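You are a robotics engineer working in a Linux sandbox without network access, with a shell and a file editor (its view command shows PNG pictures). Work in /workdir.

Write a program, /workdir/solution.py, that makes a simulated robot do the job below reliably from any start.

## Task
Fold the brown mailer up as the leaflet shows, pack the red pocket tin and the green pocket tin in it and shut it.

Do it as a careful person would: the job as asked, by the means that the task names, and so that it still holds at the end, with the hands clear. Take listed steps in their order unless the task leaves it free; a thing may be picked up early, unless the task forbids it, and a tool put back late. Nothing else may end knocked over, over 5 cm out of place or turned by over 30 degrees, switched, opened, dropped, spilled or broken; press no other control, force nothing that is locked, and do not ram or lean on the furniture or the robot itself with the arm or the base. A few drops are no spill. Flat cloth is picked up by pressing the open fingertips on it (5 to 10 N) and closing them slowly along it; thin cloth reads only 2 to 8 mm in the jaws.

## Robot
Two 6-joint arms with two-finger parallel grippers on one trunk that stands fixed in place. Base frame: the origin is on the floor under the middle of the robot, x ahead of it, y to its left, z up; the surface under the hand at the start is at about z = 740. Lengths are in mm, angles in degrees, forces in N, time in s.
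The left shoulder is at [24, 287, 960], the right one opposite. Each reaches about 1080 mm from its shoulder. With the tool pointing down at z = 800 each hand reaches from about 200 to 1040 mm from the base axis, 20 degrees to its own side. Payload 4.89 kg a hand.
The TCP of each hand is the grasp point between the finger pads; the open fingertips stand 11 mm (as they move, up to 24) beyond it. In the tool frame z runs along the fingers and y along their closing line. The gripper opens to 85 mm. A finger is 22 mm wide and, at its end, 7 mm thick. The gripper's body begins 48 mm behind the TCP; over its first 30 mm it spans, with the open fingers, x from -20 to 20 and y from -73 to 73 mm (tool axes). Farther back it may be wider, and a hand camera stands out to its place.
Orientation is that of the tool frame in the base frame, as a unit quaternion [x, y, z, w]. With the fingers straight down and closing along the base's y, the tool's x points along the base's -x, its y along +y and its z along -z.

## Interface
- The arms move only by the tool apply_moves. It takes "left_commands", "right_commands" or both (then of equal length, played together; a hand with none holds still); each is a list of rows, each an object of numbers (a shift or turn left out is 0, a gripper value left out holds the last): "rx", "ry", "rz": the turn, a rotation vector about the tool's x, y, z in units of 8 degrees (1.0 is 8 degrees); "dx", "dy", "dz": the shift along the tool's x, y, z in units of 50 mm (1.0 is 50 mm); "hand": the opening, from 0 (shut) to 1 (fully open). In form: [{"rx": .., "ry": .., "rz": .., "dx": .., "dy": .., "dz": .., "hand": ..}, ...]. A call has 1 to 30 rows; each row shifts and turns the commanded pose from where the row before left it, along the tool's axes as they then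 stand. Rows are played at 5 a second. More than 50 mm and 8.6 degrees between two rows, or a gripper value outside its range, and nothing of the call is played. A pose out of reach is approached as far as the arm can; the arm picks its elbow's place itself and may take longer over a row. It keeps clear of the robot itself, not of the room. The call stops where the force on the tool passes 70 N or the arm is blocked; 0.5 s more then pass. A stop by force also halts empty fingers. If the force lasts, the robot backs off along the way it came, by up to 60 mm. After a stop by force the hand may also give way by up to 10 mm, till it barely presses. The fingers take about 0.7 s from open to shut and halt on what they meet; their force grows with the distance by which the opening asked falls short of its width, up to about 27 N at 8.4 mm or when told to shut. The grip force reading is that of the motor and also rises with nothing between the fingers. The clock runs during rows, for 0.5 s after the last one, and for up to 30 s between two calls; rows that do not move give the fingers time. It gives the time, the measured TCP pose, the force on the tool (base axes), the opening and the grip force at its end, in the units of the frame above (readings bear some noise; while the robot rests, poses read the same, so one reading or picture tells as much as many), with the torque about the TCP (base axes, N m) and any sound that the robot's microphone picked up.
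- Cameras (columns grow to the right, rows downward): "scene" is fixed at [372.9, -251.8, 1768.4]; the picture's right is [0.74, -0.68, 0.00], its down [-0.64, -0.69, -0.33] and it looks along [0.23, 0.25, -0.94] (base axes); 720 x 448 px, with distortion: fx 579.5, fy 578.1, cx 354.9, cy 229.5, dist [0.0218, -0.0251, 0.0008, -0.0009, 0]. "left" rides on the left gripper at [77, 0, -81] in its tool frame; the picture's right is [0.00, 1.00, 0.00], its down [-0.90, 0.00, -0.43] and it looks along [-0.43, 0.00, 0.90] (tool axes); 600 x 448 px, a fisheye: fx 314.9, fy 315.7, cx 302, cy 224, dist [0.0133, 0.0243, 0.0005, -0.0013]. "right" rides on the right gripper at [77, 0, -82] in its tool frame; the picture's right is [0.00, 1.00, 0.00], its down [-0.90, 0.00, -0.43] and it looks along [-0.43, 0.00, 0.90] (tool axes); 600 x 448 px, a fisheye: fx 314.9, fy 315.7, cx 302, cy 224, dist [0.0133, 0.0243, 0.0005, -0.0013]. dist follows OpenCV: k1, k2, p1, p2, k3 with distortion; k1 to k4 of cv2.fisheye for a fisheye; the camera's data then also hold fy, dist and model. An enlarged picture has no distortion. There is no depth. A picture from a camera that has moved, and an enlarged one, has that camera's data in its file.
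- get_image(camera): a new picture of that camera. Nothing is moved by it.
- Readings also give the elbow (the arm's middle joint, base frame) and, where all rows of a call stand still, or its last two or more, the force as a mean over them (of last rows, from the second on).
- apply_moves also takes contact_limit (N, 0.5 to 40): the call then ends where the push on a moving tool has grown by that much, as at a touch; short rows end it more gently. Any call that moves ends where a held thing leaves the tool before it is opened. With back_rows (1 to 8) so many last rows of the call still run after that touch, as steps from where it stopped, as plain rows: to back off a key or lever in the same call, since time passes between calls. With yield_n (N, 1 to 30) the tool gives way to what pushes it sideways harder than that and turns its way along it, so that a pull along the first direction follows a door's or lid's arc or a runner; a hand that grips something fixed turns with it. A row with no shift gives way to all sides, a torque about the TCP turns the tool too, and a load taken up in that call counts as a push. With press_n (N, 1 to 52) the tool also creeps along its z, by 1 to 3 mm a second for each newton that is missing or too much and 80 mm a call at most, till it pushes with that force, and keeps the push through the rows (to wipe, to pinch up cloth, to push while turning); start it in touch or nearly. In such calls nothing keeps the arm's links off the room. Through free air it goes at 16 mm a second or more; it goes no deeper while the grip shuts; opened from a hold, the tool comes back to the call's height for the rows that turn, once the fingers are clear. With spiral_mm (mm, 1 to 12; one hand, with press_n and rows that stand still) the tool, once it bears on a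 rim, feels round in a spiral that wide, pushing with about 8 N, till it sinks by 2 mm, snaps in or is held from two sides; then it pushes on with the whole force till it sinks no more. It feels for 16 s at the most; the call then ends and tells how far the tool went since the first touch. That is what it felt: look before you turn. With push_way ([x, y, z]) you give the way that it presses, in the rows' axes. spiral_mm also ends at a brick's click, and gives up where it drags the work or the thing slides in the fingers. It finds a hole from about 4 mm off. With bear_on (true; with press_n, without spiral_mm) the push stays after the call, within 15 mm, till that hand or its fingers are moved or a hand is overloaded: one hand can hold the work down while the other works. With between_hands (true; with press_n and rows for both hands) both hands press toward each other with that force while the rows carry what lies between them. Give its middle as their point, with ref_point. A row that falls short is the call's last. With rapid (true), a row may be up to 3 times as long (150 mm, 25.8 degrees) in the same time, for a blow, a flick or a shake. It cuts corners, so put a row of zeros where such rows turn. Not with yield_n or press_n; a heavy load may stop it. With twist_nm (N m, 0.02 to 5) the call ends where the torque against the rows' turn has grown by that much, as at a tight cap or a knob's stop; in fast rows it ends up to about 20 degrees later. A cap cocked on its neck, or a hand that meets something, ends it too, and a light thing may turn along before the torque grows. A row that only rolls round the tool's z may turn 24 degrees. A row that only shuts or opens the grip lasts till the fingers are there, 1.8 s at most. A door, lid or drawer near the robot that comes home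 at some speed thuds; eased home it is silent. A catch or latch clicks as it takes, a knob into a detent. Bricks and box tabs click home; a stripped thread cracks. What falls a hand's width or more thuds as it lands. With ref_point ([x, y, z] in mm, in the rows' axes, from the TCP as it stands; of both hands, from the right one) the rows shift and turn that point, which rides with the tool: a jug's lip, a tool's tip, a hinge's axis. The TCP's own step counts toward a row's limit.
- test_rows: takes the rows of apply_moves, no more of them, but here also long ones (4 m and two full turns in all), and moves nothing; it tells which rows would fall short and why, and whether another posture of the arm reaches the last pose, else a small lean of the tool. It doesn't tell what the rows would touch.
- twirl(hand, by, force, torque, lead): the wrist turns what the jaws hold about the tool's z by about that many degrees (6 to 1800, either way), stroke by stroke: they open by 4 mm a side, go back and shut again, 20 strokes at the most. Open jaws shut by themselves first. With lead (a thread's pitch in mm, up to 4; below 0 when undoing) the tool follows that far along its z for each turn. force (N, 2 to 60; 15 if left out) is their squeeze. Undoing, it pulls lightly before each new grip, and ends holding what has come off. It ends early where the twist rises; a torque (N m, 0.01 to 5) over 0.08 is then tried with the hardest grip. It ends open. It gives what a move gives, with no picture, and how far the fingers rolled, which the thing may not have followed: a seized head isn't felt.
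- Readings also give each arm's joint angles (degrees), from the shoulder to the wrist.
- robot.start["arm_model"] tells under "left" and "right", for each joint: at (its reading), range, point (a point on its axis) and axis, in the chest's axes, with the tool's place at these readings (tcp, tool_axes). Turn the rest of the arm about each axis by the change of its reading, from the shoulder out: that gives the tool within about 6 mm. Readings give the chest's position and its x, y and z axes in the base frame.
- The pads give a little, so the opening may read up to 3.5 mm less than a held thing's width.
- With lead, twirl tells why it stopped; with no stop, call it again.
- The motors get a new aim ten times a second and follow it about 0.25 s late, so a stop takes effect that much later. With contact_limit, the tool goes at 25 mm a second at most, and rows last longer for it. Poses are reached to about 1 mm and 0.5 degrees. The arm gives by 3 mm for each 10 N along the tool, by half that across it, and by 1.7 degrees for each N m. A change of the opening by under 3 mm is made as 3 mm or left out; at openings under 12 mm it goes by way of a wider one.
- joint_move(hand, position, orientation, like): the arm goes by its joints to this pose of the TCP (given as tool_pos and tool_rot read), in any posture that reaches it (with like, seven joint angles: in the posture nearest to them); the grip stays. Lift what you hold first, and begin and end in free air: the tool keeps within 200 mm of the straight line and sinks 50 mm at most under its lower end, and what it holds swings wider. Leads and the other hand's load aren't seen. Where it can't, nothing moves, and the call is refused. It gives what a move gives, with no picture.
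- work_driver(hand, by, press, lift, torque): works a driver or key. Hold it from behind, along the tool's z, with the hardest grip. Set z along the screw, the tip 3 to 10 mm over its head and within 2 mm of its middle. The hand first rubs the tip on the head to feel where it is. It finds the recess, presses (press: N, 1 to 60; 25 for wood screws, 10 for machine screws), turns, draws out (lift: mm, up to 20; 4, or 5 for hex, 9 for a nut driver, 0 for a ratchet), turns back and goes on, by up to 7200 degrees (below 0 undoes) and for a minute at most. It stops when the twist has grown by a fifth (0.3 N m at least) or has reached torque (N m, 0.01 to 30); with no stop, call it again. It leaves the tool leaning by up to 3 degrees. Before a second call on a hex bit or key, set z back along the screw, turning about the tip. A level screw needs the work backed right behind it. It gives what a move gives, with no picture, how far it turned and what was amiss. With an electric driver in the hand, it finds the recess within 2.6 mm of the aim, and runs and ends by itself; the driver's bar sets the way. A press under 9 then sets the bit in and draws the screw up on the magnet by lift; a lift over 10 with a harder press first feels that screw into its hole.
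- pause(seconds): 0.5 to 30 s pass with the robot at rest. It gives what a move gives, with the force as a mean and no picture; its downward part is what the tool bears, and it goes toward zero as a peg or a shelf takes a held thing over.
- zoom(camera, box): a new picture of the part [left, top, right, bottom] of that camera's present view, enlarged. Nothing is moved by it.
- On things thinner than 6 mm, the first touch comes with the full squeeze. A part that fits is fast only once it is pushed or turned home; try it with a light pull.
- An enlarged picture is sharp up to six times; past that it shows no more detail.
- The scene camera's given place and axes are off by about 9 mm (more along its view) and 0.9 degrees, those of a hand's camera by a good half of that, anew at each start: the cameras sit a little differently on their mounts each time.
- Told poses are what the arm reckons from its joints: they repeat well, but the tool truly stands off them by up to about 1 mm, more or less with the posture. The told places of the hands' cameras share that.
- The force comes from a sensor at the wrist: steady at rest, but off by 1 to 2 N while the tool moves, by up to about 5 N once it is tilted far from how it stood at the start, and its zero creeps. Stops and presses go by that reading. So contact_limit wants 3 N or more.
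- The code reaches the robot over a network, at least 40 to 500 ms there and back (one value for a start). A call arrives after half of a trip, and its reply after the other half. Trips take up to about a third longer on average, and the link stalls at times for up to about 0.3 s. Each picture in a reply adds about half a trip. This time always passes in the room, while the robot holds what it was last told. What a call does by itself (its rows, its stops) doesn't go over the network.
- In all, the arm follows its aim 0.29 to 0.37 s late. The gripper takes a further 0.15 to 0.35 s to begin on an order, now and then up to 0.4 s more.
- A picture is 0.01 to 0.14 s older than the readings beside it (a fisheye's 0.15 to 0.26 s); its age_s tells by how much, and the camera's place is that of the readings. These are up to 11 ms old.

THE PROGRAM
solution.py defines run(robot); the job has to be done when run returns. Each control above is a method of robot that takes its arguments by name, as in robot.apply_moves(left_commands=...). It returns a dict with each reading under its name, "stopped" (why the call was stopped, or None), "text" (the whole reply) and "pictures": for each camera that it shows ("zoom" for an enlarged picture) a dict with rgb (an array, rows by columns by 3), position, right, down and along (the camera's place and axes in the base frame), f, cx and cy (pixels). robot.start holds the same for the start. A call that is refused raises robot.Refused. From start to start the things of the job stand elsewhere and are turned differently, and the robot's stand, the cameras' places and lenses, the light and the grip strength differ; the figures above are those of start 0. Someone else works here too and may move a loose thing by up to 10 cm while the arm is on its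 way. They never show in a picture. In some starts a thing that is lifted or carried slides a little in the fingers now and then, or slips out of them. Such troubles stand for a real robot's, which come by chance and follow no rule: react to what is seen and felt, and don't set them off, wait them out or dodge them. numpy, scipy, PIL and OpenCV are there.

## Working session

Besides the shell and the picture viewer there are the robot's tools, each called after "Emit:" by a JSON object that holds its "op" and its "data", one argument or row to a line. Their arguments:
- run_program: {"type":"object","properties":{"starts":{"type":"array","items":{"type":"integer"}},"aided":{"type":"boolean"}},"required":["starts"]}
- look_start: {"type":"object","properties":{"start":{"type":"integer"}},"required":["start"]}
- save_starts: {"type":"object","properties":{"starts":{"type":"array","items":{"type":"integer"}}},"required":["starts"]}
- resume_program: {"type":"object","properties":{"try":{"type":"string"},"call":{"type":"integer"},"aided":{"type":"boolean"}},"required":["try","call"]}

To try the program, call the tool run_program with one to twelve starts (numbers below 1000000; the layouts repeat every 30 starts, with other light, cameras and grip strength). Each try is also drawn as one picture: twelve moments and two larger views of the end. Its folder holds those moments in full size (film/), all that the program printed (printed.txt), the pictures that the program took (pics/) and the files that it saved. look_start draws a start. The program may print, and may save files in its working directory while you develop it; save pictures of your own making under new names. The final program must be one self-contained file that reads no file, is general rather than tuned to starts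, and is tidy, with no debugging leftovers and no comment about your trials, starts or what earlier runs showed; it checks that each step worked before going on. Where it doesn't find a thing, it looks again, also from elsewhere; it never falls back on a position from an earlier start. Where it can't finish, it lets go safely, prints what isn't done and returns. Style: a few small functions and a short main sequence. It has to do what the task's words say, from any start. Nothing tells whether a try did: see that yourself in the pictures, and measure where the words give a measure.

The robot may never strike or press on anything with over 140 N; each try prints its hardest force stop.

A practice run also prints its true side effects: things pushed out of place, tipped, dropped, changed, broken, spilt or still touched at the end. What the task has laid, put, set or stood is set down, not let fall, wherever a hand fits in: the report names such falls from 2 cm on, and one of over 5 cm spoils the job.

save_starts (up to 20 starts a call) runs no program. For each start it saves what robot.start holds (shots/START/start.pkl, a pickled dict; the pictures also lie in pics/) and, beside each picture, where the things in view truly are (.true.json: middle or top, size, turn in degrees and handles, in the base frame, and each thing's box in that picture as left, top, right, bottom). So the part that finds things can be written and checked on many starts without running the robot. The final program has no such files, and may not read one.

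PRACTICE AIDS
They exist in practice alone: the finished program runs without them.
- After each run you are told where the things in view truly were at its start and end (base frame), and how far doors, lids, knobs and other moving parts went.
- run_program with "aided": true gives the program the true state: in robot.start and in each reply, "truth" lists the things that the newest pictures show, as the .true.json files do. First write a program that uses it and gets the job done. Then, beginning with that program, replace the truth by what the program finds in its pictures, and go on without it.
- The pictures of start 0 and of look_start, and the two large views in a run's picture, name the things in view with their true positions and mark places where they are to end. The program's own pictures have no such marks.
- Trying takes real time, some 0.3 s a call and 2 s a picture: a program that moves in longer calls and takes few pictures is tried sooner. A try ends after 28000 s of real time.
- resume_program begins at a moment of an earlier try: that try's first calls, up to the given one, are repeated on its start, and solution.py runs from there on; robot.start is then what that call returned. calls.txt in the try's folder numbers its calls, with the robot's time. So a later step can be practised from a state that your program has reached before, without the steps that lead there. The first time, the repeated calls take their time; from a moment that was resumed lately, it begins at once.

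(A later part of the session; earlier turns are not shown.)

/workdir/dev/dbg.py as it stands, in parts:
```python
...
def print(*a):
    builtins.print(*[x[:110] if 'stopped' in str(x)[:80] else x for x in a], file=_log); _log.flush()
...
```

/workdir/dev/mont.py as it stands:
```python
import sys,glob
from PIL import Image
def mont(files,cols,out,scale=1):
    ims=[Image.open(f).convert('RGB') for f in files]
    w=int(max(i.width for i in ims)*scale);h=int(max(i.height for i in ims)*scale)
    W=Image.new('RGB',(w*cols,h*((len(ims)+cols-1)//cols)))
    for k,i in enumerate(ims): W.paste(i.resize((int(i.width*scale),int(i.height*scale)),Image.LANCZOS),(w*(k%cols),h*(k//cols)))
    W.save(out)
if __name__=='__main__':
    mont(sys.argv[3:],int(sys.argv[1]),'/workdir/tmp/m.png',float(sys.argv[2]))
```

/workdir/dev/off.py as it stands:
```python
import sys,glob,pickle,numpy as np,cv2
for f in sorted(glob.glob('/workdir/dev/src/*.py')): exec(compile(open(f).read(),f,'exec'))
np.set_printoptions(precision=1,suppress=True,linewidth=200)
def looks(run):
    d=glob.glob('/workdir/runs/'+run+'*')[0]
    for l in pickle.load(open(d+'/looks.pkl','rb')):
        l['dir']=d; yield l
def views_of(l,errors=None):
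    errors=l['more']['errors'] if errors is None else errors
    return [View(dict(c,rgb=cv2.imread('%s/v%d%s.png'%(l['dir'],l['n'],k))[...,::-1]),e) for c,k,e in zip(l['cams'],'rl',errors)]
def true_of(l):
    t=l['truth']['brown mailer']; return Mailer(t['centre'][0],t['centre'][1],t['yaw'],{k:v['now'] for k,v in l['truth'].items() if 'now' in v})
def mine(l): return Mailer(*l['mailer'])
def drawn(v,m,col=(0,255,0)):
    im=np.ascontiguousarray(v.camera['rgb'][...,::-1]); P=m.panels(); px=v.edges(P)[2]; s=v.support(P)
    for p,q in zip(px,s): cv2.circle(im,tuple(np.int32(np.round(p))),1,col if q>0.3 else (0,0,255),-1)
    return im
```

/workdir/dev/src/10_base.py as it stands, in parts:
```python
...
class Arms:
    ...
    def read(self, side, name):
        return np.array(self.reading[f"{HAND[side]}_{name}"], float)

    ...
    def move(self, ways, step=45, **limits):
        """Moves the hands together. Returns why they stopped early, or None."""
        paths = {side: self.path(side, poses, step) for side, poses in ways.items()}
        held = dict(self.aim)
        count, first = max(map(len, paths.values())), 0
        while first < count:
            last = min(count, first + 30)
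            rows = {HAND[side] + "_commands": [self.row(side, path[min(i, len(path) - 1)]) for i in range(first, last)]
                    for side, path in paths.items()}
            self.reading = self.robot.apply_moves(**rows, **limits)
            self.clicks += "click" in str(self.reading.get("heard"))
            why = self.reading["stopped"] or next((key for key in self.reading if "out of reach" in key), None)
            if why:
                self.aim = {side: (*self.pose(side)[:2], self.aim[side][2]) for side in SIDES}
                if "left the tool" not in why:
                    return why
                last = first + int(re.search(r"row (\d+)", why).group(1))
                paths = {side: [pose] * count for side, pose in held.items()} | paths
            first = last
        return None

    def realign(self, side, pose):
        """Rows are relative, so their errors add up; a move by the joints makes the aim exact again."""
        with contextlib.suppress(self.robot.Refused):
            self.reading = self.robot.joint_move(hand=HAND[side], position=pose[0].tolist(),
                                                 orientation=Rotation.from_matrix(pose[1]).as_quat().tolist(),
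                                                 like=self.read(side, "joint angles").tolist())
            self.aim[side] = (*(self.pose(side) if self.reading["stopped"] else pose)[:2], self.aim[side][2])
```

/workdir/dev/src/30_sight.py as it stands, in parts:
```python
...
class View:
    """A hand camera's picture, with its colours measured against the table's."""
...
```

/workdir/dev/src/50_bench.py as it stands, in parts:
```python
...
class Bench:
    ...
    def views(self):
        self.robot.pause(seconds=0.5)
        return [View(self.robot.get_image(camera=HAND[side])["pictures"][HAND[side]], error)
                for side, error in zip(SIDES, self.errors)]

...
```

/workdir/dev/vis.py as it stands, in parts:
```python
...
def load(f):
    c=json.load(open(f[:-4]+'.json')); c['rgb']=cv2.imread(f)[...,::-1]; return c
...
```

Emit:
{"op": "run_program", "data": {
  "starts": [63,64,66,68,73,77,78,86,89]
}}

```text
start 63: the program ran to its end; ended at 836 s after 434 calls; force stops 0; side effects: none; picture: runs/048_start63/film.png
truly, at the start (base frame, mm): brown mailer middle [686.0, 27.0, 741.0], turned 116.0 degrees; red pocket tin middle [665.0, 370.0, 749.0], turned 71.0 degrees; brown mailer inside top [683.0, 26.0, 743.0], turned 116.0 degrees; green pocket tin middle [809.0, -196.0, 749.0], turned 125.0 degrees; brown mailer right inner wall middle [604.0, 197.0, 741.0], turned to -0.0 degrees (shut 90.0, open 0.0); brown mailer left lid wing middle [582.0, -134.0, 741.0], turned to 0.0 degrees (shut 90.0, open 0.0); brown mailer right wall top middle [619.0, 167.0, 741.0], turned to -0.0 degrees (shut 90.0, open 0.0); brown mailer right front ear middle [713.0, 160.0, 741.0], turned to -0.0 degrees (shut 90.0, open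 0.0); brown mailer right outer wall middle [634.0, 136.0, 741.0], turned to -0.0 degrees (shut 90.0, open 0.0); brown mailer left back ear middle [660.0, -105.0, 741.0], turned to 0.0 degrees (shut 90.0, open 0.0); brown mailer tuck flap middle [468.0, -78.0, 741.0], turned to -0.0 degrees (shut 90.0, open 0.0); brown mailer lid middle [538.0, -44.0, 741.0], turned to -0.0 degrees (shut 90.0, open 0.0); brown mailer right back ear middle [566.0, 89.0, 741.0], turned to 0.0 degrees (shut 90.0, open 0.0); brown mailer left inner wall middle [769.0, -142.0, 741.0], turned to -0.0 degrees (shut 90.0, open 0.0); brown mailer left wall top middle [754.0, -112.0, 741.0], turned to -0.0 degrees (shut 90.0, open 0.0); brown mailer back wall middle [611.0, -9.0, 741.0], turned to -0.0 degrees (shut 90.0, open 0.0)
truly, at the end (base frame, mm): brown mailer middle [571.0, 1.0, 741.0], turned -96.0 degrees; brown mailer right wall top middle [562.0, -84.0, 804.0], turned to 92.0 degrees (shut 90.0, open 0.0); brown mailer left wall top middle [579.0, 85.0, 804.0], turned to 94.4 degrees (shut 90.0, open 0.0); brown mailer right lid wing middle [565.0, -74.0, 779.0], turned to 96.1 degrees (shut 90.0, open 0.0); brown mailer right outer wall middle [562.0, -88.0, 773.0], turned to 89.6 degrees (shut 90.0, open 0.0); brown mailer right inner wall middle [563.0, -80.0, 774.0], turned to 87.4 degrees (shut 90.0, open 0.0); brown mailer left lid wing middle [580.0, 74.0, 779.0], turned to 96.7 degrees (shut 90.0, open 0.0); brown mailer left outer wall middle [580.0, 89.0, 773.0], turned to 89.6 degrees (shut 90.0, open 0.0); brown mailer left inner wall middle [579.0, 82.0, 773.0], turned to 84.9 degrees (shut 90.0, open 0.0); brown mailer lid middle [571.0, 1.0, 802.0], turned to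 91.4 degrees (shut 90.0, open 0.0); brown mailer front wall middle [519.0, 6.0, 773.0], turned to 89.2 degrees (shut 90.0, open 0.0); brown mailer tuck flap middle [522.0, 5.0, 772.0], turned to 88.2 degrees (shut 90.0, open 0.0); brown mailer back wall middle [621.0, -4.0, 773.0], turned to 91.2 degrees (shut 90.0, open 0.0)
truly, parts that move: brown mailer right inner wall turns from 90 (shut) to 0 (open) degrees: -0 at the start, -0 to 109.1 on the way, 87.4 at the end; brown mailer left lid wing turns from 90 (shut) to 0 (open) degrees: 0 at the start, 0 to 172 on the way, 96.7 at the end; brown mailer right wall top turns from 90 (shut) to 0 (open) degrees: -0 at the start, -0 to 98.5 on the way, 92 at the end; brown mailer right front ear turns from 90 (shut) to 0 (open) degrees: -0 at the start, -37.6 to 171.1 on the way, 89.4 at the end; brown mailer right outer wall turns from 90 (shut) to 0 (open) degrees: -0 at the start, -0 to 90.4 on the way, 89.6 at the end; brown mailer left back ear turns from 90 (shut) to 0 (open) degrees: 0 at the start, -46.2 to 167.6 on the way, 89.7 at the end; brown mailer tuck flap turns from 90 (shut) to 0 (open) degrees: -0 at the start, -0 to 107.7 on the way, 88.2 at the end; brown mailer lid turns from 90 (shut) to 0 (open) degrees: -0 at the start, -3.1 to 91.5 on the way, 91.4 at the end
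The mailer is folded, packed and shut.

start 64: the program ran to its end; ended at 721 s after 416 calls; force stops 1, the hardest at 85 N; side effects: none; picture: runs/048_start64/film.png
truly, at the start (base frame, mm): brown mailer middle [749.0, 41.0, 741.0], turned 101.0 degrees; red pocket tin middle [852.0, 238.0, 749.0], turned 3.0 degrees; brown mailer inside top [745.0, 41.0, 743.0], turned 101.0 degrees; green pocket tin middle [766.0, -309.0, 749.0], turned 113.0 degrees; brown mailer right inner wall middle [712.0, 227.0, 741.0], turned to -0.0 degrees (shut 90.0, open 0.0); brown mailer right lid wing middle [568.0, 107.0, 741.0], turned to 0.0 degrees (shut 90.0, open 0.0); brown mailer right back ear middle [648.0, 131.0, 741.0], turned to 0.0 degrees (shut 90.0, open 0.0); brown mailer right wall top middle [718.0, 193.0, 741.0], turned to -0.0 degrees (shut 90.0, open 0.0); brown mailer left inner wall middle [786.0, -144.0, 741.0], turned to -0.0 degrees (shut 90.0, open 0.0); brown mailer right outer wall middle [725.0, 159.0, 741.0], turned to -0.0 degrees (shut 90.0, open 0.0); brown mailer left wall top middle [780.0, -110.0, 741.0], turned to -0.0 degrees (shut 90.0, open 0.0); brown mailer left back ear middle [690.0, -80.0, 741.0], turned to 0.0 degrees (shut 90.0, open 0.0); brown mailer left lid wing middle [608.0, -89.0, 741.0], turned to 0.0 degrees (shut 90.0, open 0.0); brown mailer left outer wall middle [773.0, -76.0, 741.0], turned to -0.0 degrees (shut 90.0, open 0.0); brown mailer right front ear middle [808.0, 163.0, 741.0], turned to -0.0 degrees (shut 90.0, open 0.0); brown mailer lid middle [588.0, 9.0, 741.0], turned to -0.0 degrees (shut 90.0, open 0.0)
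truly, at the end (base frame, mm): brown mailer middle [739.0, 48.0, 742.0], turned -104.0 degrees; red pocket tin middle [768.0, 78.0, 752.0], turned -9.0 degrees; brown mailer inside top [743.0, 47.0, 743.0], turned -104.0 degrees; green pocket tin middle [752.0, 18.0, 752.0], turned 71.0 degrees; brown mailer tuck flap middle [695.0, 60.0, 888.0], turned to -1.3 degrees (shut 90.0, open 0.0); brown mailer right lid wing middle [730.0, -52.0, 840.0], turned to -9.6 degrees (shut 90.0, open 0.0); brown mailer left lid wing middle [778.0, 142.0, 840.0], turned to -9.2 degrees (shut 90.0, open 0.0); brown mailer lid middle [752.0, 45.0, 837.0], turned to 48.5 degrees (shut 90.0, open 0.0); brown mailer left wall top middle [760.0, 131.0, 804.0], turned to 94.9 degrees (shut 90.0, open 0.0); brown mailer right wall top middle [719.0, -34.0, 804.0], turned to 94.9 degrees (shut 90.0, open 0.0); brown mailer left front ear middle [732.0, 138.0, 772.0], turned to 89.4 degrees (shut 90.0, open 0.0); brown mailer front wall middle [689.0, 61.0, 773.0], turned to 89.2 degrees (shut 90.0, open 0.0); brown mailer left outer wall middle [761.0, 134.0, 773.0], turned to 89.6 degrees (shut 90.0, open 0.0); brown mailer left inner wall middle [759.0, 127.0, 773.0], turned to 84.4 degrees (shut 90.0, open 0.0); brown mailer right outer wall middle [718.0, -37.0, 773.0], turned to 89.6 degrees (shut 90.0, open 0.0); brown mailer right inner wall middle [720.0, -31.0, 773.0], turned to 84.6 degrees (shut 90.0, open 0.0)
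truly, parts that move: brown mailer right inner wall turns from 90 (shut) to 0 (open) degrees: -0 at the start, -0 to 109.1 on the way, 84.6 at the end; brown mailer right lid wing turns from 90 (shut) to 0 (open) degrees: 0 at the start, -24.8 to 3.6 on the way, -9.6 at the end; brown mailer right back ear turns from 90 (shut) to 0 (open) degrees: 0 at the start, -43 to 164.1 on the way, 89.5 at the end; brown mailer right wall top turns from 90 (shut) to 0 (open) degrees: -0 at the start, -0 to 98.4 on the way, 94.9 at the end; brown mailer left inner wall turns from 90 (shut) to 0 (open) degrees: -0 at the start, -0 to 108.5 on the way, 84.4 at the end; brown mailer right outer wall turns from 90 (shut) to 0 (open) degrees: -0 at the start, -0 to 90.2 on the way, 89.6 at the end; brown mailer left wall top turns from 90 (shut) to 0 (open) degrees: -0 at the start, -0.5 to 98.4 on the way, 94.9 at the end; brown mailer left back ear turns from 90 (shut) to 0 (open) degrees: 0 at the start, -43 to 168.7 on the way, 89.5 at the end
packing the green tin: stopped in row 4 (right hand): the force on the tool passed its limit at 85 N (the readings are from after the stop); the commanded pose is now the measured one
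Gave up: making out the mailer. Not done: pack tins, shut lid

start 66: the program ran to its end; ended at 992 s after 474 calls; force stops 0; side effects: none; picture: runs/048_start66/film.png
truly, at the start (base frame, mm): brown mailer middle [704.0, 28.0, 741.0], turned 89.0 degrees; red pocket tin middle [789.0, 329.0, 749.0], turned -49.0 degrees; brown mailer inside top [700.0, 28.0, 743.0], turned 89.0 degrees; green pocket tin middle [983.0, -216.0, 749.0], turned 82.0 degrees; brown mailer left lid wing middle [538.0, -69.0, 741.0], turned to 0.0 degrees (shut 90.0, open 0.0); brown mailer left back ear middle [620.0, -78.0, 741.0], turned to 0.0 degrees (shut 90.0, open 0.0); brown mailer left inner wall middle [700.0, -161.0, 741.0], turned to -0.0 degrees (shut 90.0, open 0.0); brown mailer left wall top middle [701.0, -127.0, 741.0], turned to -0.0 degrees (shut 90.0, open 0.0); brown mailer left outer wall middle [702.0, -92.0, 741.0], turned to -0.0 degrees (shut 90.0, open 0.0); brown mailer lid middle [540.0, 31.0, 741.0], turned to -0.0 degrees (shut 90.0, open 0.0); brown mailer tuck flap middle [462.0, 33.0, 741.0], turned to -0.0 degrees (shut 90.0, open 0.0); brown mailer back wall middle [621.0, 30.0, 741.0], turned to -0.0 degrees (shut 90.0, open 0.0); brown mailer left front ear middle [784.0, -81.0, 741.0], turned to -0.0 degrees (shut 90.0, open 0.0); brown mailer right lid wing middle [542.0, 131.0, 741.0], turned to 0.0 degrees (shut 90.0, open 0.0); brown mailer front wall middle [787.0, 27.0, 741.0], turned to 0.0 degrees (shut 90.0, open 0.0)
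truly, at the end (base frame, mm): brown mailer right wall top middle [607.0, -80.0, 804.0], turned to 92.0 degrees (shut 90.0, open 0.0); brown mailer left wall top middle [631.0, 89.0, 804.0], turned to 92.5 degrees (shut 90.0, open 0.0); brown mailer right lid wing middle [610.0, -70.0, 779.0], turned to 96.8 degrees (shut 90.0, open 0.0); brown mailer right outer wall middle [606.0, -83.0, 773.0], turned to 89.6 degrees (shut 90.0, open 0.0); brown mailer right inner wall middle [607.0, -76.0, 774.0], turned to 87.3 degrees (shut 90.0, open 0.0); brown mailer left lid wing middle [631.0, 77.0, 779.0], turned to 98.5 degrees (shut 90.0, open 0.0); brown mailer left outer wall middle [632.0, 92.0, 773.0], turned to 89.6 degrees (shut 90.0, open 0.0); brown mailer left inner wall middle [631.0, 85.0, 774.0], turned to 86.9 degrees (shut 90.0, open 0.0); brown mailer lid middle [619.0, 4.0, 802.0], turned to 91.5 degrees (shut 90.0, open 0.0); brown mailer front wall middle [568.0, 12.0, 773.0], turned to 89.3 degrees (shut 90.0, open 0.0); brown mailer tuck flap middle [571.0, 11.0, 772.0], turned to 88.1 degrees (shut 90.0, open 0.0); brown mailer back wall middle [669.0, -3.0, 773.0], turned to 91.1 degrees (shut 90.0, open 0.0)
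truly, parts that move: brown mailer left lid wing turns from 90 (shut) to 0 (open) degrees: 0 at the start, 0 to 172 on the way, 98.5 at the end; brown mailer left back ear turns from 90 (shut) to 0 (open) degrees: 0 at the start, -40.5 to 169.2 on the way, 89.5 at the end; brown mailer left inner wall turns from 90 (shut) to 0 (open) degrees: -0 at the start, -0 to 108.9 on the way, 86.9 at the end; brown mailer left wall top turns from 90 (shut) to 0 (open) degrees: -0 at the start, -0.5 to 98.9 on the way, 92.5 at the end; brown mailer left outer wall turns from 90 (shut) to 0 (open) degrees: -0 at the start, -0 to 90.4 on the way, 89.6 at the end; brown mailer lid turns from 90 (shut) to 0 (open) degrees: -0 at the start, -2 to 91.5 on the way, 91.5 at the end; brown mailer tuck flap turns from 90 (shut) to 0 (open) degrees: -0 at the start, -0.2 to 109.8 on the way, 88.1 at the end; brown mailer back wall turns from 90 (shut) to 0 (open) degrees: -0 at the start, -0.1 to 151.2 on the way, 91.1 at the end
The mailer is folded, packed and shut.

start 68: the program ran to its end; ended at 936 s after 432 calls; force stops 0; side effects: none; picture: runs/048_start68/film.png
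truly, at the start (base frame, mm): brown mailer middle [554.0, 1.0, 741.0], turned -127.0 degrees; red pocket tin middle [744.0, 230.0, 749.0], turned -80.0 degrees; brown mailer inside top [557.0, -1.0, 743.0], turned -127.0 degrees; green pocket tin middle [615.0, -408.0, 749.0], turned 18.0 degrees; brown mailer right lid wing middle [625.0, -178.0, 741.0], turned to 0.0 degrees (shut 90.0, open 0.0); brown mailer right back ear middle [555.0, -134.0, 741.0], turned to 0.0 degrees (shut 90.0, open 0.0); brown mailer right inner wall middle [441.0, -150.0, 741.0], turned to -0.0 degrees (shut 90.0, open 0.0); brown mailer right wall top middle [461.0, -123.0, 741.0], turned to -0.0 degrees (shut 90.0, open 0.0); brown mailer left inner wall middle [667.0, 152.0, 741.0], turned to -0.0 degrees (shut 90.0, open 0.0); brown mailer right outer wall middle [482.0, -95.0, 741.0], turned to -0.0 degrees (shut 90.0, open 0.0); brown mailer lid middle [685.0, -98.0, 741.0], turned to -0.0 degrees (shut 90.0, open 0.0); brown mailer left wall top middle [647.0, 125.0, 741.0], turned to -0.0 degrees (shut 90.0, open 0.0); brown mailer back wall middle [620.0, -49.0, 741.0], turned to -0.0 degrees (shut 90.0, open 0.0); brown mailer tuck flap middle [748.0, -144.0, 741.0], turned to -0.0 degrees (shut 90.0, open 0.0); brown mailer left front ear middle [553.0, 136.0, 741.0], turned to -0.0 degrees (shut 90.0, open 0.0); brown mailer left outer wall middle [626.0, 97.0, 741.0], turned to -0.0 degrees (shut 90.0, open 0.0)
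truly, at the end (base frame, mm): brown mailer right wall top middle [472.0, -78.0, 804.0], turned to 91.7 degrees (shut 90.0, open 0.0); brown mailer left wall top middle [476.0, 92.0, 804.0], turned to 92.3 degrees (shut 90.0, open 0.0); brown mailer right lid wing middle [474.0, -67.0, 779.0], turned to 97.3 degrees (shut 90.0, open 0.0); brown mailer right outer wall middle [472.0, -81.0, 773.0], turned to 89.6 degrees (shut 90.0, open 0.0); brown mailer left lid wing middle [477.0, 81.0, 779.0], turned to 97.5 degrees (shut 90.0, open 0.0); brown mailer right inner wall middle [472.0, -74.0, 774.0], turned to 87.6 degrees (shut 90.0, open 0.0); brown mailer left outer wall middle [476.0, 96.0, 773.0], turned to 89.6 degrees (shut 90.0, open 0.0); brown mailer left inner wall middle [476.0, 89.0, 774.0], turned to 87.0 degrees (shut 90.0, open 0.0); brown mailer lid middle [474.0, 7.0, 802.0], turned to 91.5 degrees (shut 90.0, open 0.0); brown mailer front wall middle [422.0, 8.0, 773.0], turned to 89.2 degrees (shut 90.0, open 0.0); brown mailer tuck flap middle [425.0, 8.0, 772.0], turned to 88.1 degrees (shut 90.0, open 0.0); brown mailer back wall middle [525.0, 6.0, 773.0], turned to 91.2 degrees (shut 90.0, open 0.0)
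truly, parts that move: brown mailer right lid wing turns from 90 (shut) to 0 (open) degrees: 0 at the start, -9.8 to 172 on the way, 97.3 at the end; brown mailer right back ear turns from 90 (shut) to 0 (open) degrees: 0 at the start, -53.1 to 165.4 on the way, 89.5 at the end; brown mailer right inner wall turns from 90 (shut) to 0 (open) degrees: -0 at the start, -0 to 108.6 on the way, 87.6 at the end; brown mailer right wall top turns from 90 (shut) to 0 (open) degrees: -0 at the start, -0.1 to 98.3 on the way, 91.7 at the end; brown mailer left inner wall turns from 90 (shut) to 0 (open) degrees: -0 at the start, -0 to 109.8 on the way, 87 at the end; brown mailer right outer wall turns from 90 (shut) to 0 (open) degrees: -0 at the start, -0 to 90.4 on the way, 89.6 at the end; brown mailer lid turns from 90 (shut) to 0 (open) degrees: -0 at the start, -3.8 to 91.5 on the way, 91.5 at the end; brown mailer left wall top turns from 90 (shut) to 0 (open) degrees: -0 at the start, -0.5 to 99 on the way, 92.3 at the end
The mailer is folded, packed and shut.

start 73: the program ran to its end; ended at 848 s after 432 calls; force stops 0; side effects: none; picture: runs/048_start73/film.png
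truly, at the start (base frame, mm): brown mailer middle [537.0, -117.0, 741.0], turned -126.0 degrees; red pocket tin middle [698.0, 253.0, 749.0], turned -176.0 degrees; brown mailer inside top [540.0, -119.0, 743.0], turned -126.0 degrees; green pocket tin middle [581.0, -511.0, 749.0], turned -30.0 degrees; brown mailer right lid wing middle [612.0, -294.0, 741.0], turned to 0.0 degrees (shut 90.0, open 0.0); brown mailer right back ear middle [540.0, -252.0, 741.0], turned to 0.0 degrees (shut 90.0, open 0.0); brown mailer right inner wall middle [427.0, -270.0, 741.0], turned to -0.0 degrees (shut 90.0, open 0.0); brown mailer right wall top middle [447.0, -243.0, 741.0], turned to -0.0 degrees (shut 90.0, open 0.0); brown mailer left front ear middle [534.0, 18.0, 741.0], turned to -0.0 degrees (shut 90.0, open 0.0); brown mailer right outer wall middle [467.0, -214.0, 741.0], turned to -0.0 degrees (shut 90.0, open 0.0); brown mailer left inner wall middle [648.0, 36.0, 741.0], turned to -0.0 degrees (shut 90.0, open 0.0); brown mailer left wall top middle [628.0, 9.0, 741.0], turned to -0.0 degrees (shut 90.0, open 0.0); brown mailer left outer wall middle [607.0, -20.0, 741.0], turned to -0.0 degrees (shut 90.0, open 0.0); brown mailer lid middle [671.0, -213.0, 741.0], turned to -0.0 degrees (shut 90.0, open 0.0); brown mailer back wall middle [605.0, -166.0, 741.0], turned to -0.0 degrees (shut 90.0, open 0.0); brown mailer tuck flap middle [734.0, -259.0, 741.0], turned to -0.0 degrees (shut 90.0, open 0.0)
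truly, at the end (base frame, mm): brown mailer middle [479.0, 5.0, 741.0], turned -96.0 degrees; brown mailer right wall top middle [471.0, -79.0, 804.0], turned to 92.1 degrees (shut 90.0, open 0.0); brown mailer left wall top middle [488.0, 90.0, 804.0], turned to 92.3 degrees (shut 90.0, open 0.0); brown mailer right lid wing middle [473.0, -68.0, 779.0], turned to 97.6 degrees (shut 90.0, open 0.0); brown mailer right outer wall middle [470.0, -83.0, 773.0], turned to 89.6 degrees (shut 90.0, open 0.0); brown mailer right inner wall middle [471.0, -76.0, 774.0], turned to 87.2 degrees (shut 90.0, open 0.0); brown mailer left lid wing middle [488.0, 79.0, 779.0], turned to 96.2 degrees (shut 90.0, open 0.0); brown mailer left outer wall middle [488.0, 93.0, 773.0], turned to 89.6 degrees (shut 90.0, open 0.0); brown mailer left inner wall middle [487.0, 86.0, 774.0], turned to 87.0 degrees (shut 90.0, open 0.0); brown mailer lid middle [479.0, 5.0, 802.0], turned to 91.4 degrees (shut 90.0, open 0.0); brown mailer front wall middle [428.0, 10.0, 773.0], turned to 89.2 degrees (shut 90.0, open 0.0); brown mailer tuck flap middle [431.0, 10.0, 772.0], turned to 88.2 degrees (shut 90.0, open 0.0); brown mailer back wall middle [530.0, 0.0, 773.0], turned to 91.2 degrees (shut 90.0, open 0.0)
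truly, parts that move: brown mailer right lid wing turns from 90 (shut) to 0 (open) degrees: 0 at the start, -10.8 to 172 on the way, 97.6 at the end; brown mailer right back ear turns from 90 (shut) to 0 (open) degrees: 0 at the start, -51.4 to 165.3 on the way, 89.5 at the end; brown mailer right inner wall turns from 90 (shut) to 0 (open) degrees: -0 at the start, -0 to 109.1 on the way, 87.2 at the end; brown mailer right wall top turns from 90 (shut) to 0 (open) degrees: -0 at the start, -0 to 98.2 on the way, 92.1 at the end; brown mailer left front ear turns from 90 (shut) to 0 (open) degrees: -0 at the start, -47.7 to 172 on the way, 89.5 at the end; brown mailer right outer wall turns from 90 (shut) to 0 (open) degrees: -0 at the start, -0 to 90.4 on the way, 89.6 at the end; brown mailer left inner wall turns from 90 (shut) to 0 (open) degrees: -0 at the start, -0 to 109.3 on the way, 87 at the end; brown mailer left wall top turns from 90 (shut) to 0 (open) degrees: -0 at the start, -0.5 to 98.2 on the way, 92.3 at the end
The mailer is folded, packed and shut.

start 77: the program ran to its end; ended at 803 s after 434 calls; force stops 0; side effects: none; picture: runs/048_start77/film.png
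truly, at the start (base frame, mm): brown mailer middle [700.0, -68.0, 741.0], turned 2.0 degrees; red pocket tin middle [781.0, 328.0, 749.0], turned -86.0 degrees; brown mailer inside top [700.0, -64.0, 743.0], turned 2.0 degrees; green pocket tin middle [704.0, -285.0, 749.0], turned -108.0 degrees; brown mailer tuck flap middle [691.0, 174.0, 741.0], turned to -0.0 degrees (shut 90.0, open 0.0); brown mailer lid middle [694.0, 96.0, 741.0], turned to -0.0 degrees (shut 90.0, open 0.0); brown mailer left lid wing middle [594.0, 92.0, 741.0], turned to 0.0 degrees (shut 90.0, open 0.0); brown mailer right lid wing middle [794.0, 100.0, 741.0], turned to 0.0 degrees (shut 90.0, open 0.0); brown mailer left front ear middle [595.0, -154.0, 741.0], turned to -0.0 degrees (shut 90.0, open 0.0); brown mailer back wall middle [697.0, 15.0, 741.0], turned to -0.0 degrees (shut 90.0, open 0.0); brown mailer left back ear middle [590.0, 9.0, 741.0], turned to 0.0 degrees (shut 90.0, open 0.0); brown mailer left inner wall middle [511.0, -75.0, 741.0], turned to -0.0 degrees (shut 90.0, open 0.0); brown mailer left wall top middle [545.0, -74.0, 741.0], turned to -0.0 degrees (shut 90.0, open 0.0); brown mailer left outer wall middle [580.0, -73.0, 741.0], turned to -0.0 degrees (shut 90.0, open 0.0); brown mailer right back ear middle [804.0, 17.0, 741.0], turned to 0.0 degrees (shut 90.0, open 0.0); brown mailer front wall middle [703.0, -151.0, 741.0], turned to 0.0 degrees (shut 90.0, open 0.0)
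truly, at the end (base frame, mm): brown mailer middle [575.0, 9.0, 741.0], turned -92.0 degrees; brown mailer right wall top middle [572.0, -76.0, 804.0], turned to 92.3 degrees (shut 90.0, open 0.0); brown mailer left wall top middle [578.0, 94.0, 804.0], turned to 93.5 degrees (shut 90.0, open 0.0); brown mailer right lid wing middle [574.0, -66.0, 779.0], turned to 95.8 degrees (shut 90.0, open 0.0); brown mailer right outer wall middle [572.0, -79.0, 773.0], turned to 89.6 degrees (shut 90.0, open 0.0); brown mailer right inner wall middle [572.0, -72.0, 774.0], turned to 87.1 degrees (shut 90.0, open 0.0); brown mailer left lid wing middle [579.0, 84.0, 779.0], turned to 96.0 degrees (shut 90.0, open 0.0); brown mailer left outer wall middle [578.0, 98.0, 773.0], turned to 89.6 degrees (shut 90.0, open 0.0); brown mailer left inner wall middle [578.0, 90.0, 773.0], turned to 85.8 degrees (shut 90.0, open 0.0); brown mailer lid middle [575.0, 9.0, 802.0], turned to 91.4 degrees (shut 90.0, open 0.0); brown mailer front wall middle [523.0, 11.0, 773.0], turned to 89.2 degrees (shut 90.0, open 0.0); brown mailer tuck flap middle [526.0, 11.0, 772.0], turned to 88.2 degrees (shut 90.0, open 0.0); brown mailer back wall middle [626.0, 7.0, 773.0], turned to 91.2 degrees (shut 90.0, open 0.0)
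truly, parts that move: brown mailer tuck flap turns from 90 (shut) to 0 (open) degrees: -0 at the start, -0 to 108.8 on the way, 88.2 at the end; brown mailer lid turns from 90 (shut) to 0 (open) degrees: -0 at the start, -3 to 91.5 on the way, 91.4 at the end; brown mailer left lid wing turns from 90 (shut) to 0 (open) degrees: 0 at the start, -0.3 to 172 on the way, 96 at the end; brown mailer right lid wing turns from 90 (shut) to 0 (open) degrees: 0 at the start, -10.2 to 172 on the way, 95.8 at the end; brown mailer left front ear turns from 90 (shut) to 0 (open) degrees: -0 at the start, -44.4 to 172 on the way, 89.9 at the end; brown mailer back wall turns from 90 (shut) to 0 (open) degrees: -0 at the start, -0.1 to 152.2 on the way, 91.2 at the end; brown mailer left back ear turns from 90 (shut) to 0 (open) degrees: 0 at the start, -44.4 to 168.4 on the way, 90.1 at the end; brown mailer left inner wall turns from 90 (shut) to 0 (open) degrees: -0 at the start, -0 to 109.4 on the way, 85.8 at the end
The mailer is folded, packed and shut.

start 78: the program ran to its end; ended at 838 s after 460 calls; force stops 0; side effects: none; picture: runs/048_start78/film.png
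truly, at the start (base frame, mm): brown mailer middle [709.0, -62.0, 741.0], turned 171.0 degrees; red pocket tin middle [818.0, 203.0, 749.0], turned -178.0 degrees; brown mailer inside top [708.0, -66.0, 743.0], turned 171.0 degrees; green pocket tin middle [853.0, -332.0, 749.0], turned 168.0 degrees; brown mailer tuck flap middle [670.0, -301.0, 741.0], turned to -0.0 degrees (shut 90.0, open 0.0); brown mailer right lid wing middle [584.0, -208.0, 741.0], turned to 0.0 degrees (shut 90.0, open 0.0); brown mailer lid middle [683.0, -224.0, 741.0], turned to -0.0 degrees (shut 90.0, open 0.0); brown mailer right back ear middle [590.0, -125.0, 741.0], turned to 0.0 degrees (shut 90.0, open 0.0); brown mailer back wall middle [696.0, -144.0, 741.0], turned to -0.0 degrees (shut 90.0, open 0.0); brown mailer left lid wing middle [781.0, -240.0, 741.0], turned to 0.0 degrees (shut 90.0, open 0.0); brown mailer right outer wall middle [590.0, -43.0, 741.0], turned to -0.0 degrees (shut 90.0, open 0.0); brown mailer right wall top middle [556.0, -37.0, 741.0], turned to -0.0 degrees (shut 90.0, open 0.0); brown mailer left back ear middle [802.0, -159.0, 741.0], turned to 0.0 degrees (shut 90.0, open 0.0); brown mailer right inner wall middle [522.0, -32.0, 741.0], turned to -0.0 degrees (shut 90.0, open 0.0)
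truly, at the end (base frame, mm): brown mailer right wall top middle [614.0, -79.0, 804.0], turned to 92.0 degrees (shut 90.0, open 0.0); brown mailer left wall top middle [632.0, 91.0, 804.0], turned to 92.3 degrees (shut 90.0, open 0.0); brown mailer right lid wing middle [616.0, -68.0, 779.0], turned to 96.1 degrees (shut 90.0, open 0.0); brown mailer right outer wall middle [613.0, -82.0, 773.0], turned to 89.6 degrees (shut 90.0, open 0.0); brown mailer right inner wall middle [614.0, -75.0, 774.0], turned to 87.4 degrees (shut 90.0, open 0.0); brown mailer left lid wing middle [633.0, 80.0, 779.0], turned to 97.4 degrees (shut 90.0, open 0.0); brown mailer left outer wall middle [633.0, 94.0, 773.0], turned to 89.6 degrees (shut 90.0, open 0.0); brown mailer left inner wall middle [632.0, 87.0, 774.0], turned to 87.1 degrees (shut 90.0, open 0.0); brown mailer lid middle [623.0, 6.0, 802.0], turned to 91.5 degrees (shut 90.0, open 0.0); brown mailer front wall middle [571.0, 12.0, 773.0], turned to 89.2 degrees (shut 90.0, open 0.0); brown mailer tuck flap middle [574.0, 12.0, 772.0], turned to 88.1 degrees (shut 90.0, open 0.0); brown mailer back wall middle [673.0, 1.0, 773.0], turned to 91.2 degrees (shut 90.0, open 0.0)
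truly, parts that move: brown mailer tuck flap turns from 90 (shut) to 0 (open) degrees: -0 at the start, -0 to 108.6 on the way, 88.1 at the end; brown mailer right lid wing turns from 90 (shut) to 0 (open) degrees: 0 at the start, -10.4 to 172 on the way, 96.1 at the end; brown mailer lid turns from 90 (shut) to 0 (open) degrees: -0 at the start, -2.5 to 91.5 on the way, 91.5 at the end; brown mailer right back ear turns from 90 (shut) to 0 (open) degrees: 0 at the start, -41 to 165.9 on the way, 89.5 at the end; brown mailer back wall turns from 90 (shut) to 0 (open) degrees: -0 at the start, -0 to 151.3 on the way, 91.2 at the end; brown mailer left lid wing turns from 90 (shut) to 0 (open) degrees: 0 at the start, 0 to 172 on the way, 97.4 at the end; brown mailer right outer wall turns from 90 (shut) to 0 (open) degrees: -0 at the start, -0 to 90.4 on the way, 89.6 at the end; brown mailer right wall top turns from 90 (shut) to 0 (open) degrees: -0 at the start, -0 to 98.9 on the way, 92 at the end
The mailer is folded, packed and shut.

start 86: the program ran to its end; ended at 893 s after 473 calls; force stops 0; side effects: none; picture: runs/048_start86/film.png
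truly, at the start (base frame, mm): brown mailer middle [737.0, -63.0, 741.0], turned 27.0 degrees; red pocket tin middle [907.0, 304.0, 749.0], turned 76.0 degrees; brown mailer inside top [735.0, -60.0, 743.0], turned 27.0 degrees; green pocket tin middle [876.0, -253.0, 749.0], turned -31.0 degrees; brown mailer left inner wall middle [570.0, -150.0, 741.0], turned to -0.0 degrees (shut 90.0, open 0.0); brown mailer left front ear middle [679.0, -185.0, 741.0], turned to -0.0 degrees (shut 90.0, open 0.0); brown mailer left wall top middle [600.0, -134.0, 741.0], turned to -0.0 degrees (shut 90.0, open 0.0); brown mailer left outer wall middle [631.0, -118.0, 741.0], turned to -0.0 degrees (shut 90.0, open 0.0); brown mailer tuck flap middle [626.0, 152.0, 741.0], turned to -0.0 degrees (shut 90.0, open 0.0); brown mailer left lid wing middle [573.0, 37.0, 741.0], turned to 0.0 degrees (shut 90.0, open 0.0); brown mailer lid middle [662.0, 83.0, 741.0], turned to -0.0 degrees (shut 90.0, open 0.0); brown mailer left back ear middle [604.0, -40.0, 741.0], turned to 0.0 degrees (shut 90.0, open 0.0); brown mailer front wall middle [775.0, -137.0, 741.0], turned to 0.0 degrees (shut 90.0, open 0.0); brown mailer right lid wing middle [751.0, 129.0, 741.0], turned to 0.0 degrees (shut 90.0, open 0.0); brown mailer back wall middle [699.0, 11.0, 741.0], turned to -0.0 degrees (shut 90.0, open 0.0)
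truly, at the end (base frame, mm): brown mailer right wall top middle [671.0, -78.0, 804.0], turned to 92.2 degrees (shut 90.0, open 0.0); brown mailer left wall top middle [681.0, 92.0, 804.0], turned to 92.0 degrees (shut 90.0, open 0.0); brown mailer right lid wing middle [673.0, -67.0, 779.0], turned to 96.3 degrees (shut 90.0, open 0.0); brown mailer right outer wall middle [670.0, -81.0, 773.0], turned to 89.6 degrees (shut 90.0, open 0.0); brown mailer right inner wall middle [671.0, -74.0, 774.0], turned to 87.2 degrees (shut 90.0, open 0.0); brown mailer left lid wing middle [682.0, 81.0, 779.0], turned to 96.2 degrees (shut 90.0, open 0.0); brown mailer left outer wall middle [681.0, 95.0, 773.0], turned to 89.6 degrees (shut 90.0, open 0.0); brown mailer left inner wall middle [681.0, 88.0, 774.0], turned to 87.3 degrees (shut 90.0, open 0.0); brown mailer lid middle [676.0, 7.0, 802.0], turned to 91.4 degrees (shut 90.0, open 0.0); brown mailer front wall middle [624.0, 10.0, 773.0], turned to 89.2 degrees (shut 90.0, open 0.0); brown mailer tuck flap middle [627.0, 10.0, 772.0], turned to 88.2 degrees (shut 90.0, open 0.0); brown mailer back wall middle [726.0, 4.0, 773.0], turned to 91.2 degrees (shut 90.0, open 0.0)
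truly, parts that move: brown mailer left inner wall turns from 90 (shut) to 0 (open) degrees: -0 at the start, -0 to 109.2 on the way, 87.3 at the end; brown mailer left front ear turns from 90 (shut) to 0 (open) degrees: -0 at the start, -35.9 to 172 on the way, 89.5 at the end; brown mailer left wall top turns from 90 (shut) to 0 (open) degrees: -0 at the start, -0.4 to 98.7 on the way, 92 at the end; brown mailer left outer wall turns from 90 (shut) to 0 (open) degrees: -0 at the start, -0.1 to 90.2 on the way, 89.6 at the end; brown mailer tuck flap turns from 90 (shut) to 0 (open) degrees: -0 at the start, -0 to 109.1 on the way, 88.2 at the end; brown mailer left lid wing turns from 90 (shut) to 0 (open) degrees: 0 at the start, 0 to 172 on the way, 96.2 at the end; brown mailer lid turns from 90 (shut) to 0 (open) degrees: -0 at the start, -1.5 to 91.4 on the way, 91.4 at the end; brown mailer left back ear turns from 90 (shut) to 0 (open) degrees: 0 at the start, -37 to 169.5 on the way, 89.6 at the end
The mailer is folded, packed and shut.

start 89: the program ran to its end; ended at 863 s after 477 calls; force stops 0; side effects: none; picture: runs/048_start89/film.png
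truly, at the start (base frame, mm): brown mailer middle [613.0, -26.0, 741.0], turned 146.0 degrees; red pocket tin middle [527.0, 215.0, 749.0], turned -95.0 degrees; brown mailer inside top [611.0, -29.0, 743.0], turned 146.0 degrees; green pocket tin middle [608.0, -448.0, 749.0], turned -120.0 degrees; brown mailer right front ear middle [570.0, 102.0, 741.0], turned to -0.0 degrees (shut 90.0, open 0.0); brown mailer left lid wing middle [603.0, -218.0, 741.0], turned to 0.0 degrees (shut 90.0, open 0.0); brown mailer right wall top middle [485.0, 61.0, 741.0], turned to -0.0 degrees (shut 90.0, open 0.0); brown mailer right inner wall middle [457.0, 80.0, 741.0], turned to -0.0 degrees (shut 90.0, open 0.0); brown mailer right outer wall middle [514.0, 42.0, 741.0], turned to -0.0 degrees (shut 90.0, open 0.0); brown mailer left back ear middle [656.0, -154.0, 741.0], turned to 0.0 degrees (shut 90.0, open 0.0); brown mailer front wall middle [660.0, 42.0, 741.0], turned to 0.0 degrees (shut 90.0, open 0.0); brown mailer tuck flap middle [476.0, -226.0, 741.0], turned to -0.0 degrees (shut 90.0, open 0.0); brown mailer lid middle [520.0, -162.0, 741.0], turned to -0.0 degrees (shut 90.0, open 0.0); brown mailer right back ear middle [478.0, -33.0, 741.0], turned to 0.0 degrees (shut 90.0, open 0.0); brown mailer left wall top middle [741.0, -113.0, 741.0], turned to -0.0 degrees (shut 90.0, open 0.0); brown mailer left inner wall middle [769.0, -133.0, 741.0], turned to -0.0 degrees (shut 90.0, open 0.0)
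truly, at the end (base frame, mm): brown mailer right wall top middle [510.0, -79.0, 804.0], turned to 91.9 degrees (shut 90.0, open 0.0); brown mailer left wall top middle [534.0, 90.0, 804.0], turned to 92.2 degrees (shut 90.0, open 0.0); brown mailer right lid wing middle [513.0, -68.0, 779.0], turned to 97.3 degrees (shut 90.0, open 0.0); brown mailer right outer wall middle [509.0, -82.0, 773.0], turned to 89.6 degrees (shut 90.0, open 0.0); brown mailer right inner wall middle [510.0, -75.0, 774.0], turned to 87.5 degrees (shut 90.0, open 0.0); brown mailer left lid wing middle [534.0, 79.0, 779.0], turned to 96.7 degrees (shut 90.0, open 0.0); brown mailer left outer wall middle [535.0, 93.0, 773.0], turned to 89.6 degrees (shut 90.0, open 0.0); brown mailer left inner wall middle [534.0, 86.0, 774.0], turned to 87.1 degrees (shut 90.0, open 0.0); brown mailer lid middle [522.0, 5.0, 802.0], turned to 91.5 degrees (shut 90.0, open 0.0); brown mailer front wall middle [471.0, 13.0, 773.0], turned to 89.2 degrees (shut 90.0, open 0.0); brown mailer back wall middle [572.0, -2.0, 773.0], turned to 91.2 degrees (shut 90.0, open 0.0)
truly, parts that move: brown mailer right front ear turns from 90 (shut) to 0 (open) degrees: -0 at the start, -38.5 to 172 on the way, 89.4 at the end; brown mailer left lid wing turns from 90 (shut) to 0 (open) degrees: 0 at the start, 0 to 172 on the way, 96.7 at the end; brown mailer right wall top turns from 90 (shut) to 0 (open) degrees: -0 at the start, -0.1 to 98.7 on the way, 91.9 at the end; brown mailer right inner wall turns from 90 (shut) to 0 (open) degrees: -0 at the start, -0 to 108.5 on the way, 87.5 at the end; brown mailer right outer wall turns from 90 (shut) to 0 (open) degrees: -0 at the start, -0 to 90.4 on the way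, 89.6 at the end; brown mailer left back ear turns from 90 (shut) to 0 (open) degrees: 0 at the start, -52.9 to 168.6 on the way, 89.5 at the end; brown mailer front wall turns from 90 (shut) to 0 (open) degrees: 0 at the start, 0 to 149.4 on the way, 89.2 at the end; brown mailer tuck flap turns from 90 (shut) to 0 (open) degrees: -0 at the start, -0 to 108.8 on the way, 88.1 at the end
packing the green tin: the tin is not in the jaws
The mailer is folded, packed and shut.
```

```bash
cd /workdir
awk '{print $1,$4}' runs/048_start64/calls.txt | sed -n '365,416p' | sed 's/apply_moves/M/; s/joint_move/J/; s/get_image/I/; s/pause/P/' | tr -d ' ' | tr '\n' ' '; echo; sed -n '378,400p' runs/048_start64/calls.txt | awk '{printf "%s:%s ",$1,$2}'; echo; P=$(ls runs/048_start64/pics/*png | tail -12 | head -8); echo $P | sed 's#runs/048_start64/pics/##g'; python3 dev/mont.py 4 0.5 $P
```

```text
365J 366P 367I 368I 369M 370J 371J 372P 373I 374I 375M 376J 377J 378P 379I 380I 381M 382J 383J 384P 385I 386I 387M 388P 389I 390I 391M 392M 393M 394M 395J 396J 397P 398I 399I 400M 401J 402J 403P 404I 405I 406M 407J 408J 409P 410I 411I 412M 413M 414M 415J 416J 
378:668.6 379:668.6 380:668.8 381:672.6 382:673.6 383:674.5 384:675.6 385:675.6 386:675.8 387:680.4 388:681.5 389:681.5 390:681.7 391:683.4 392:685.3 393:687.2 394:691.3 395:692.3 396:693.2 397:694.3 398:694.4 399:694.5 400:699.9 
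422_right.png 423_left.png 428_right.png 429_left.png 432_right.png 433_left.png 442_right.png 443_left.png
```

View /workdir/tmp/m.png

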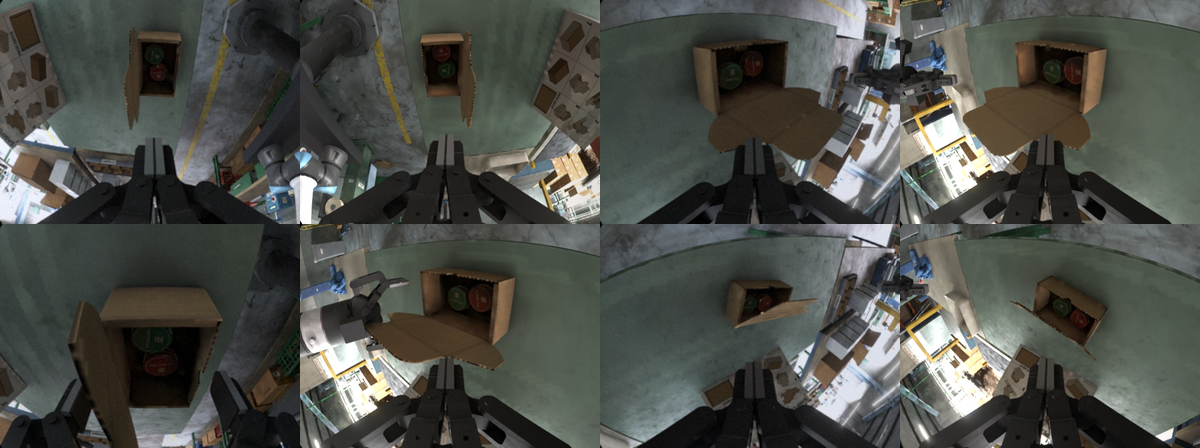

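```bash
cd /workdir; ls runs/048_start64/pics/*right.png | tail -12 | sed 's#.*/##' | tr '\n' ' '; cat > tmp/v3.py <<'E'
exec(open('/workdir/dev/off.py').read())
import json
def pv(f):
    j=json.load(open(f[:-3]+'json')); j.setdefault('f',j.get('fx')); return View(dict(j,rgb=cv2.imread(f)[...,::-1]),np.zeros(6))
P=sorted(glob.glob('runs/048_start64/pics/*.png'))
ims=[]
for f in P[-16:-14]:
    v=pv(f); print(f)
    s=np.s_[50:210,220:400]
    im=np.uint8(255*(v.camera['rgb'][...,::-1]/255)**0.5)[s]
    ims.append(np.hstack([im,cv2.applyColorMap(np.uint8(np.clip((v.red[s]+0.3)*255/1.3,0,255)),cv2.COLORMAP_JET),cv2.cvtColor(np.uint8(255*(v.red[s]<-0.14))|np.uint8(110*(v.red[s]>0.62+v.yellow[s].clip(0)/2)),cv2.COLOR_GRAY2BGR)]))
cv2.imwrite('tmp/m.png',cv2.resize(np.vstack(ims),None,fx=1.5,fy=1.5))
E
python3 tmp/v3.py
```

```text
383_right.png 391_right.png 395_right.png 400_right.png 410_right.png 416_right.png 422_right.png 428_right.png 432_right.png 442_right.png 448_right.png 454_right.png runs/048_start64/pics/410_right.png
runs/048_start64/pics/411_left.png
```

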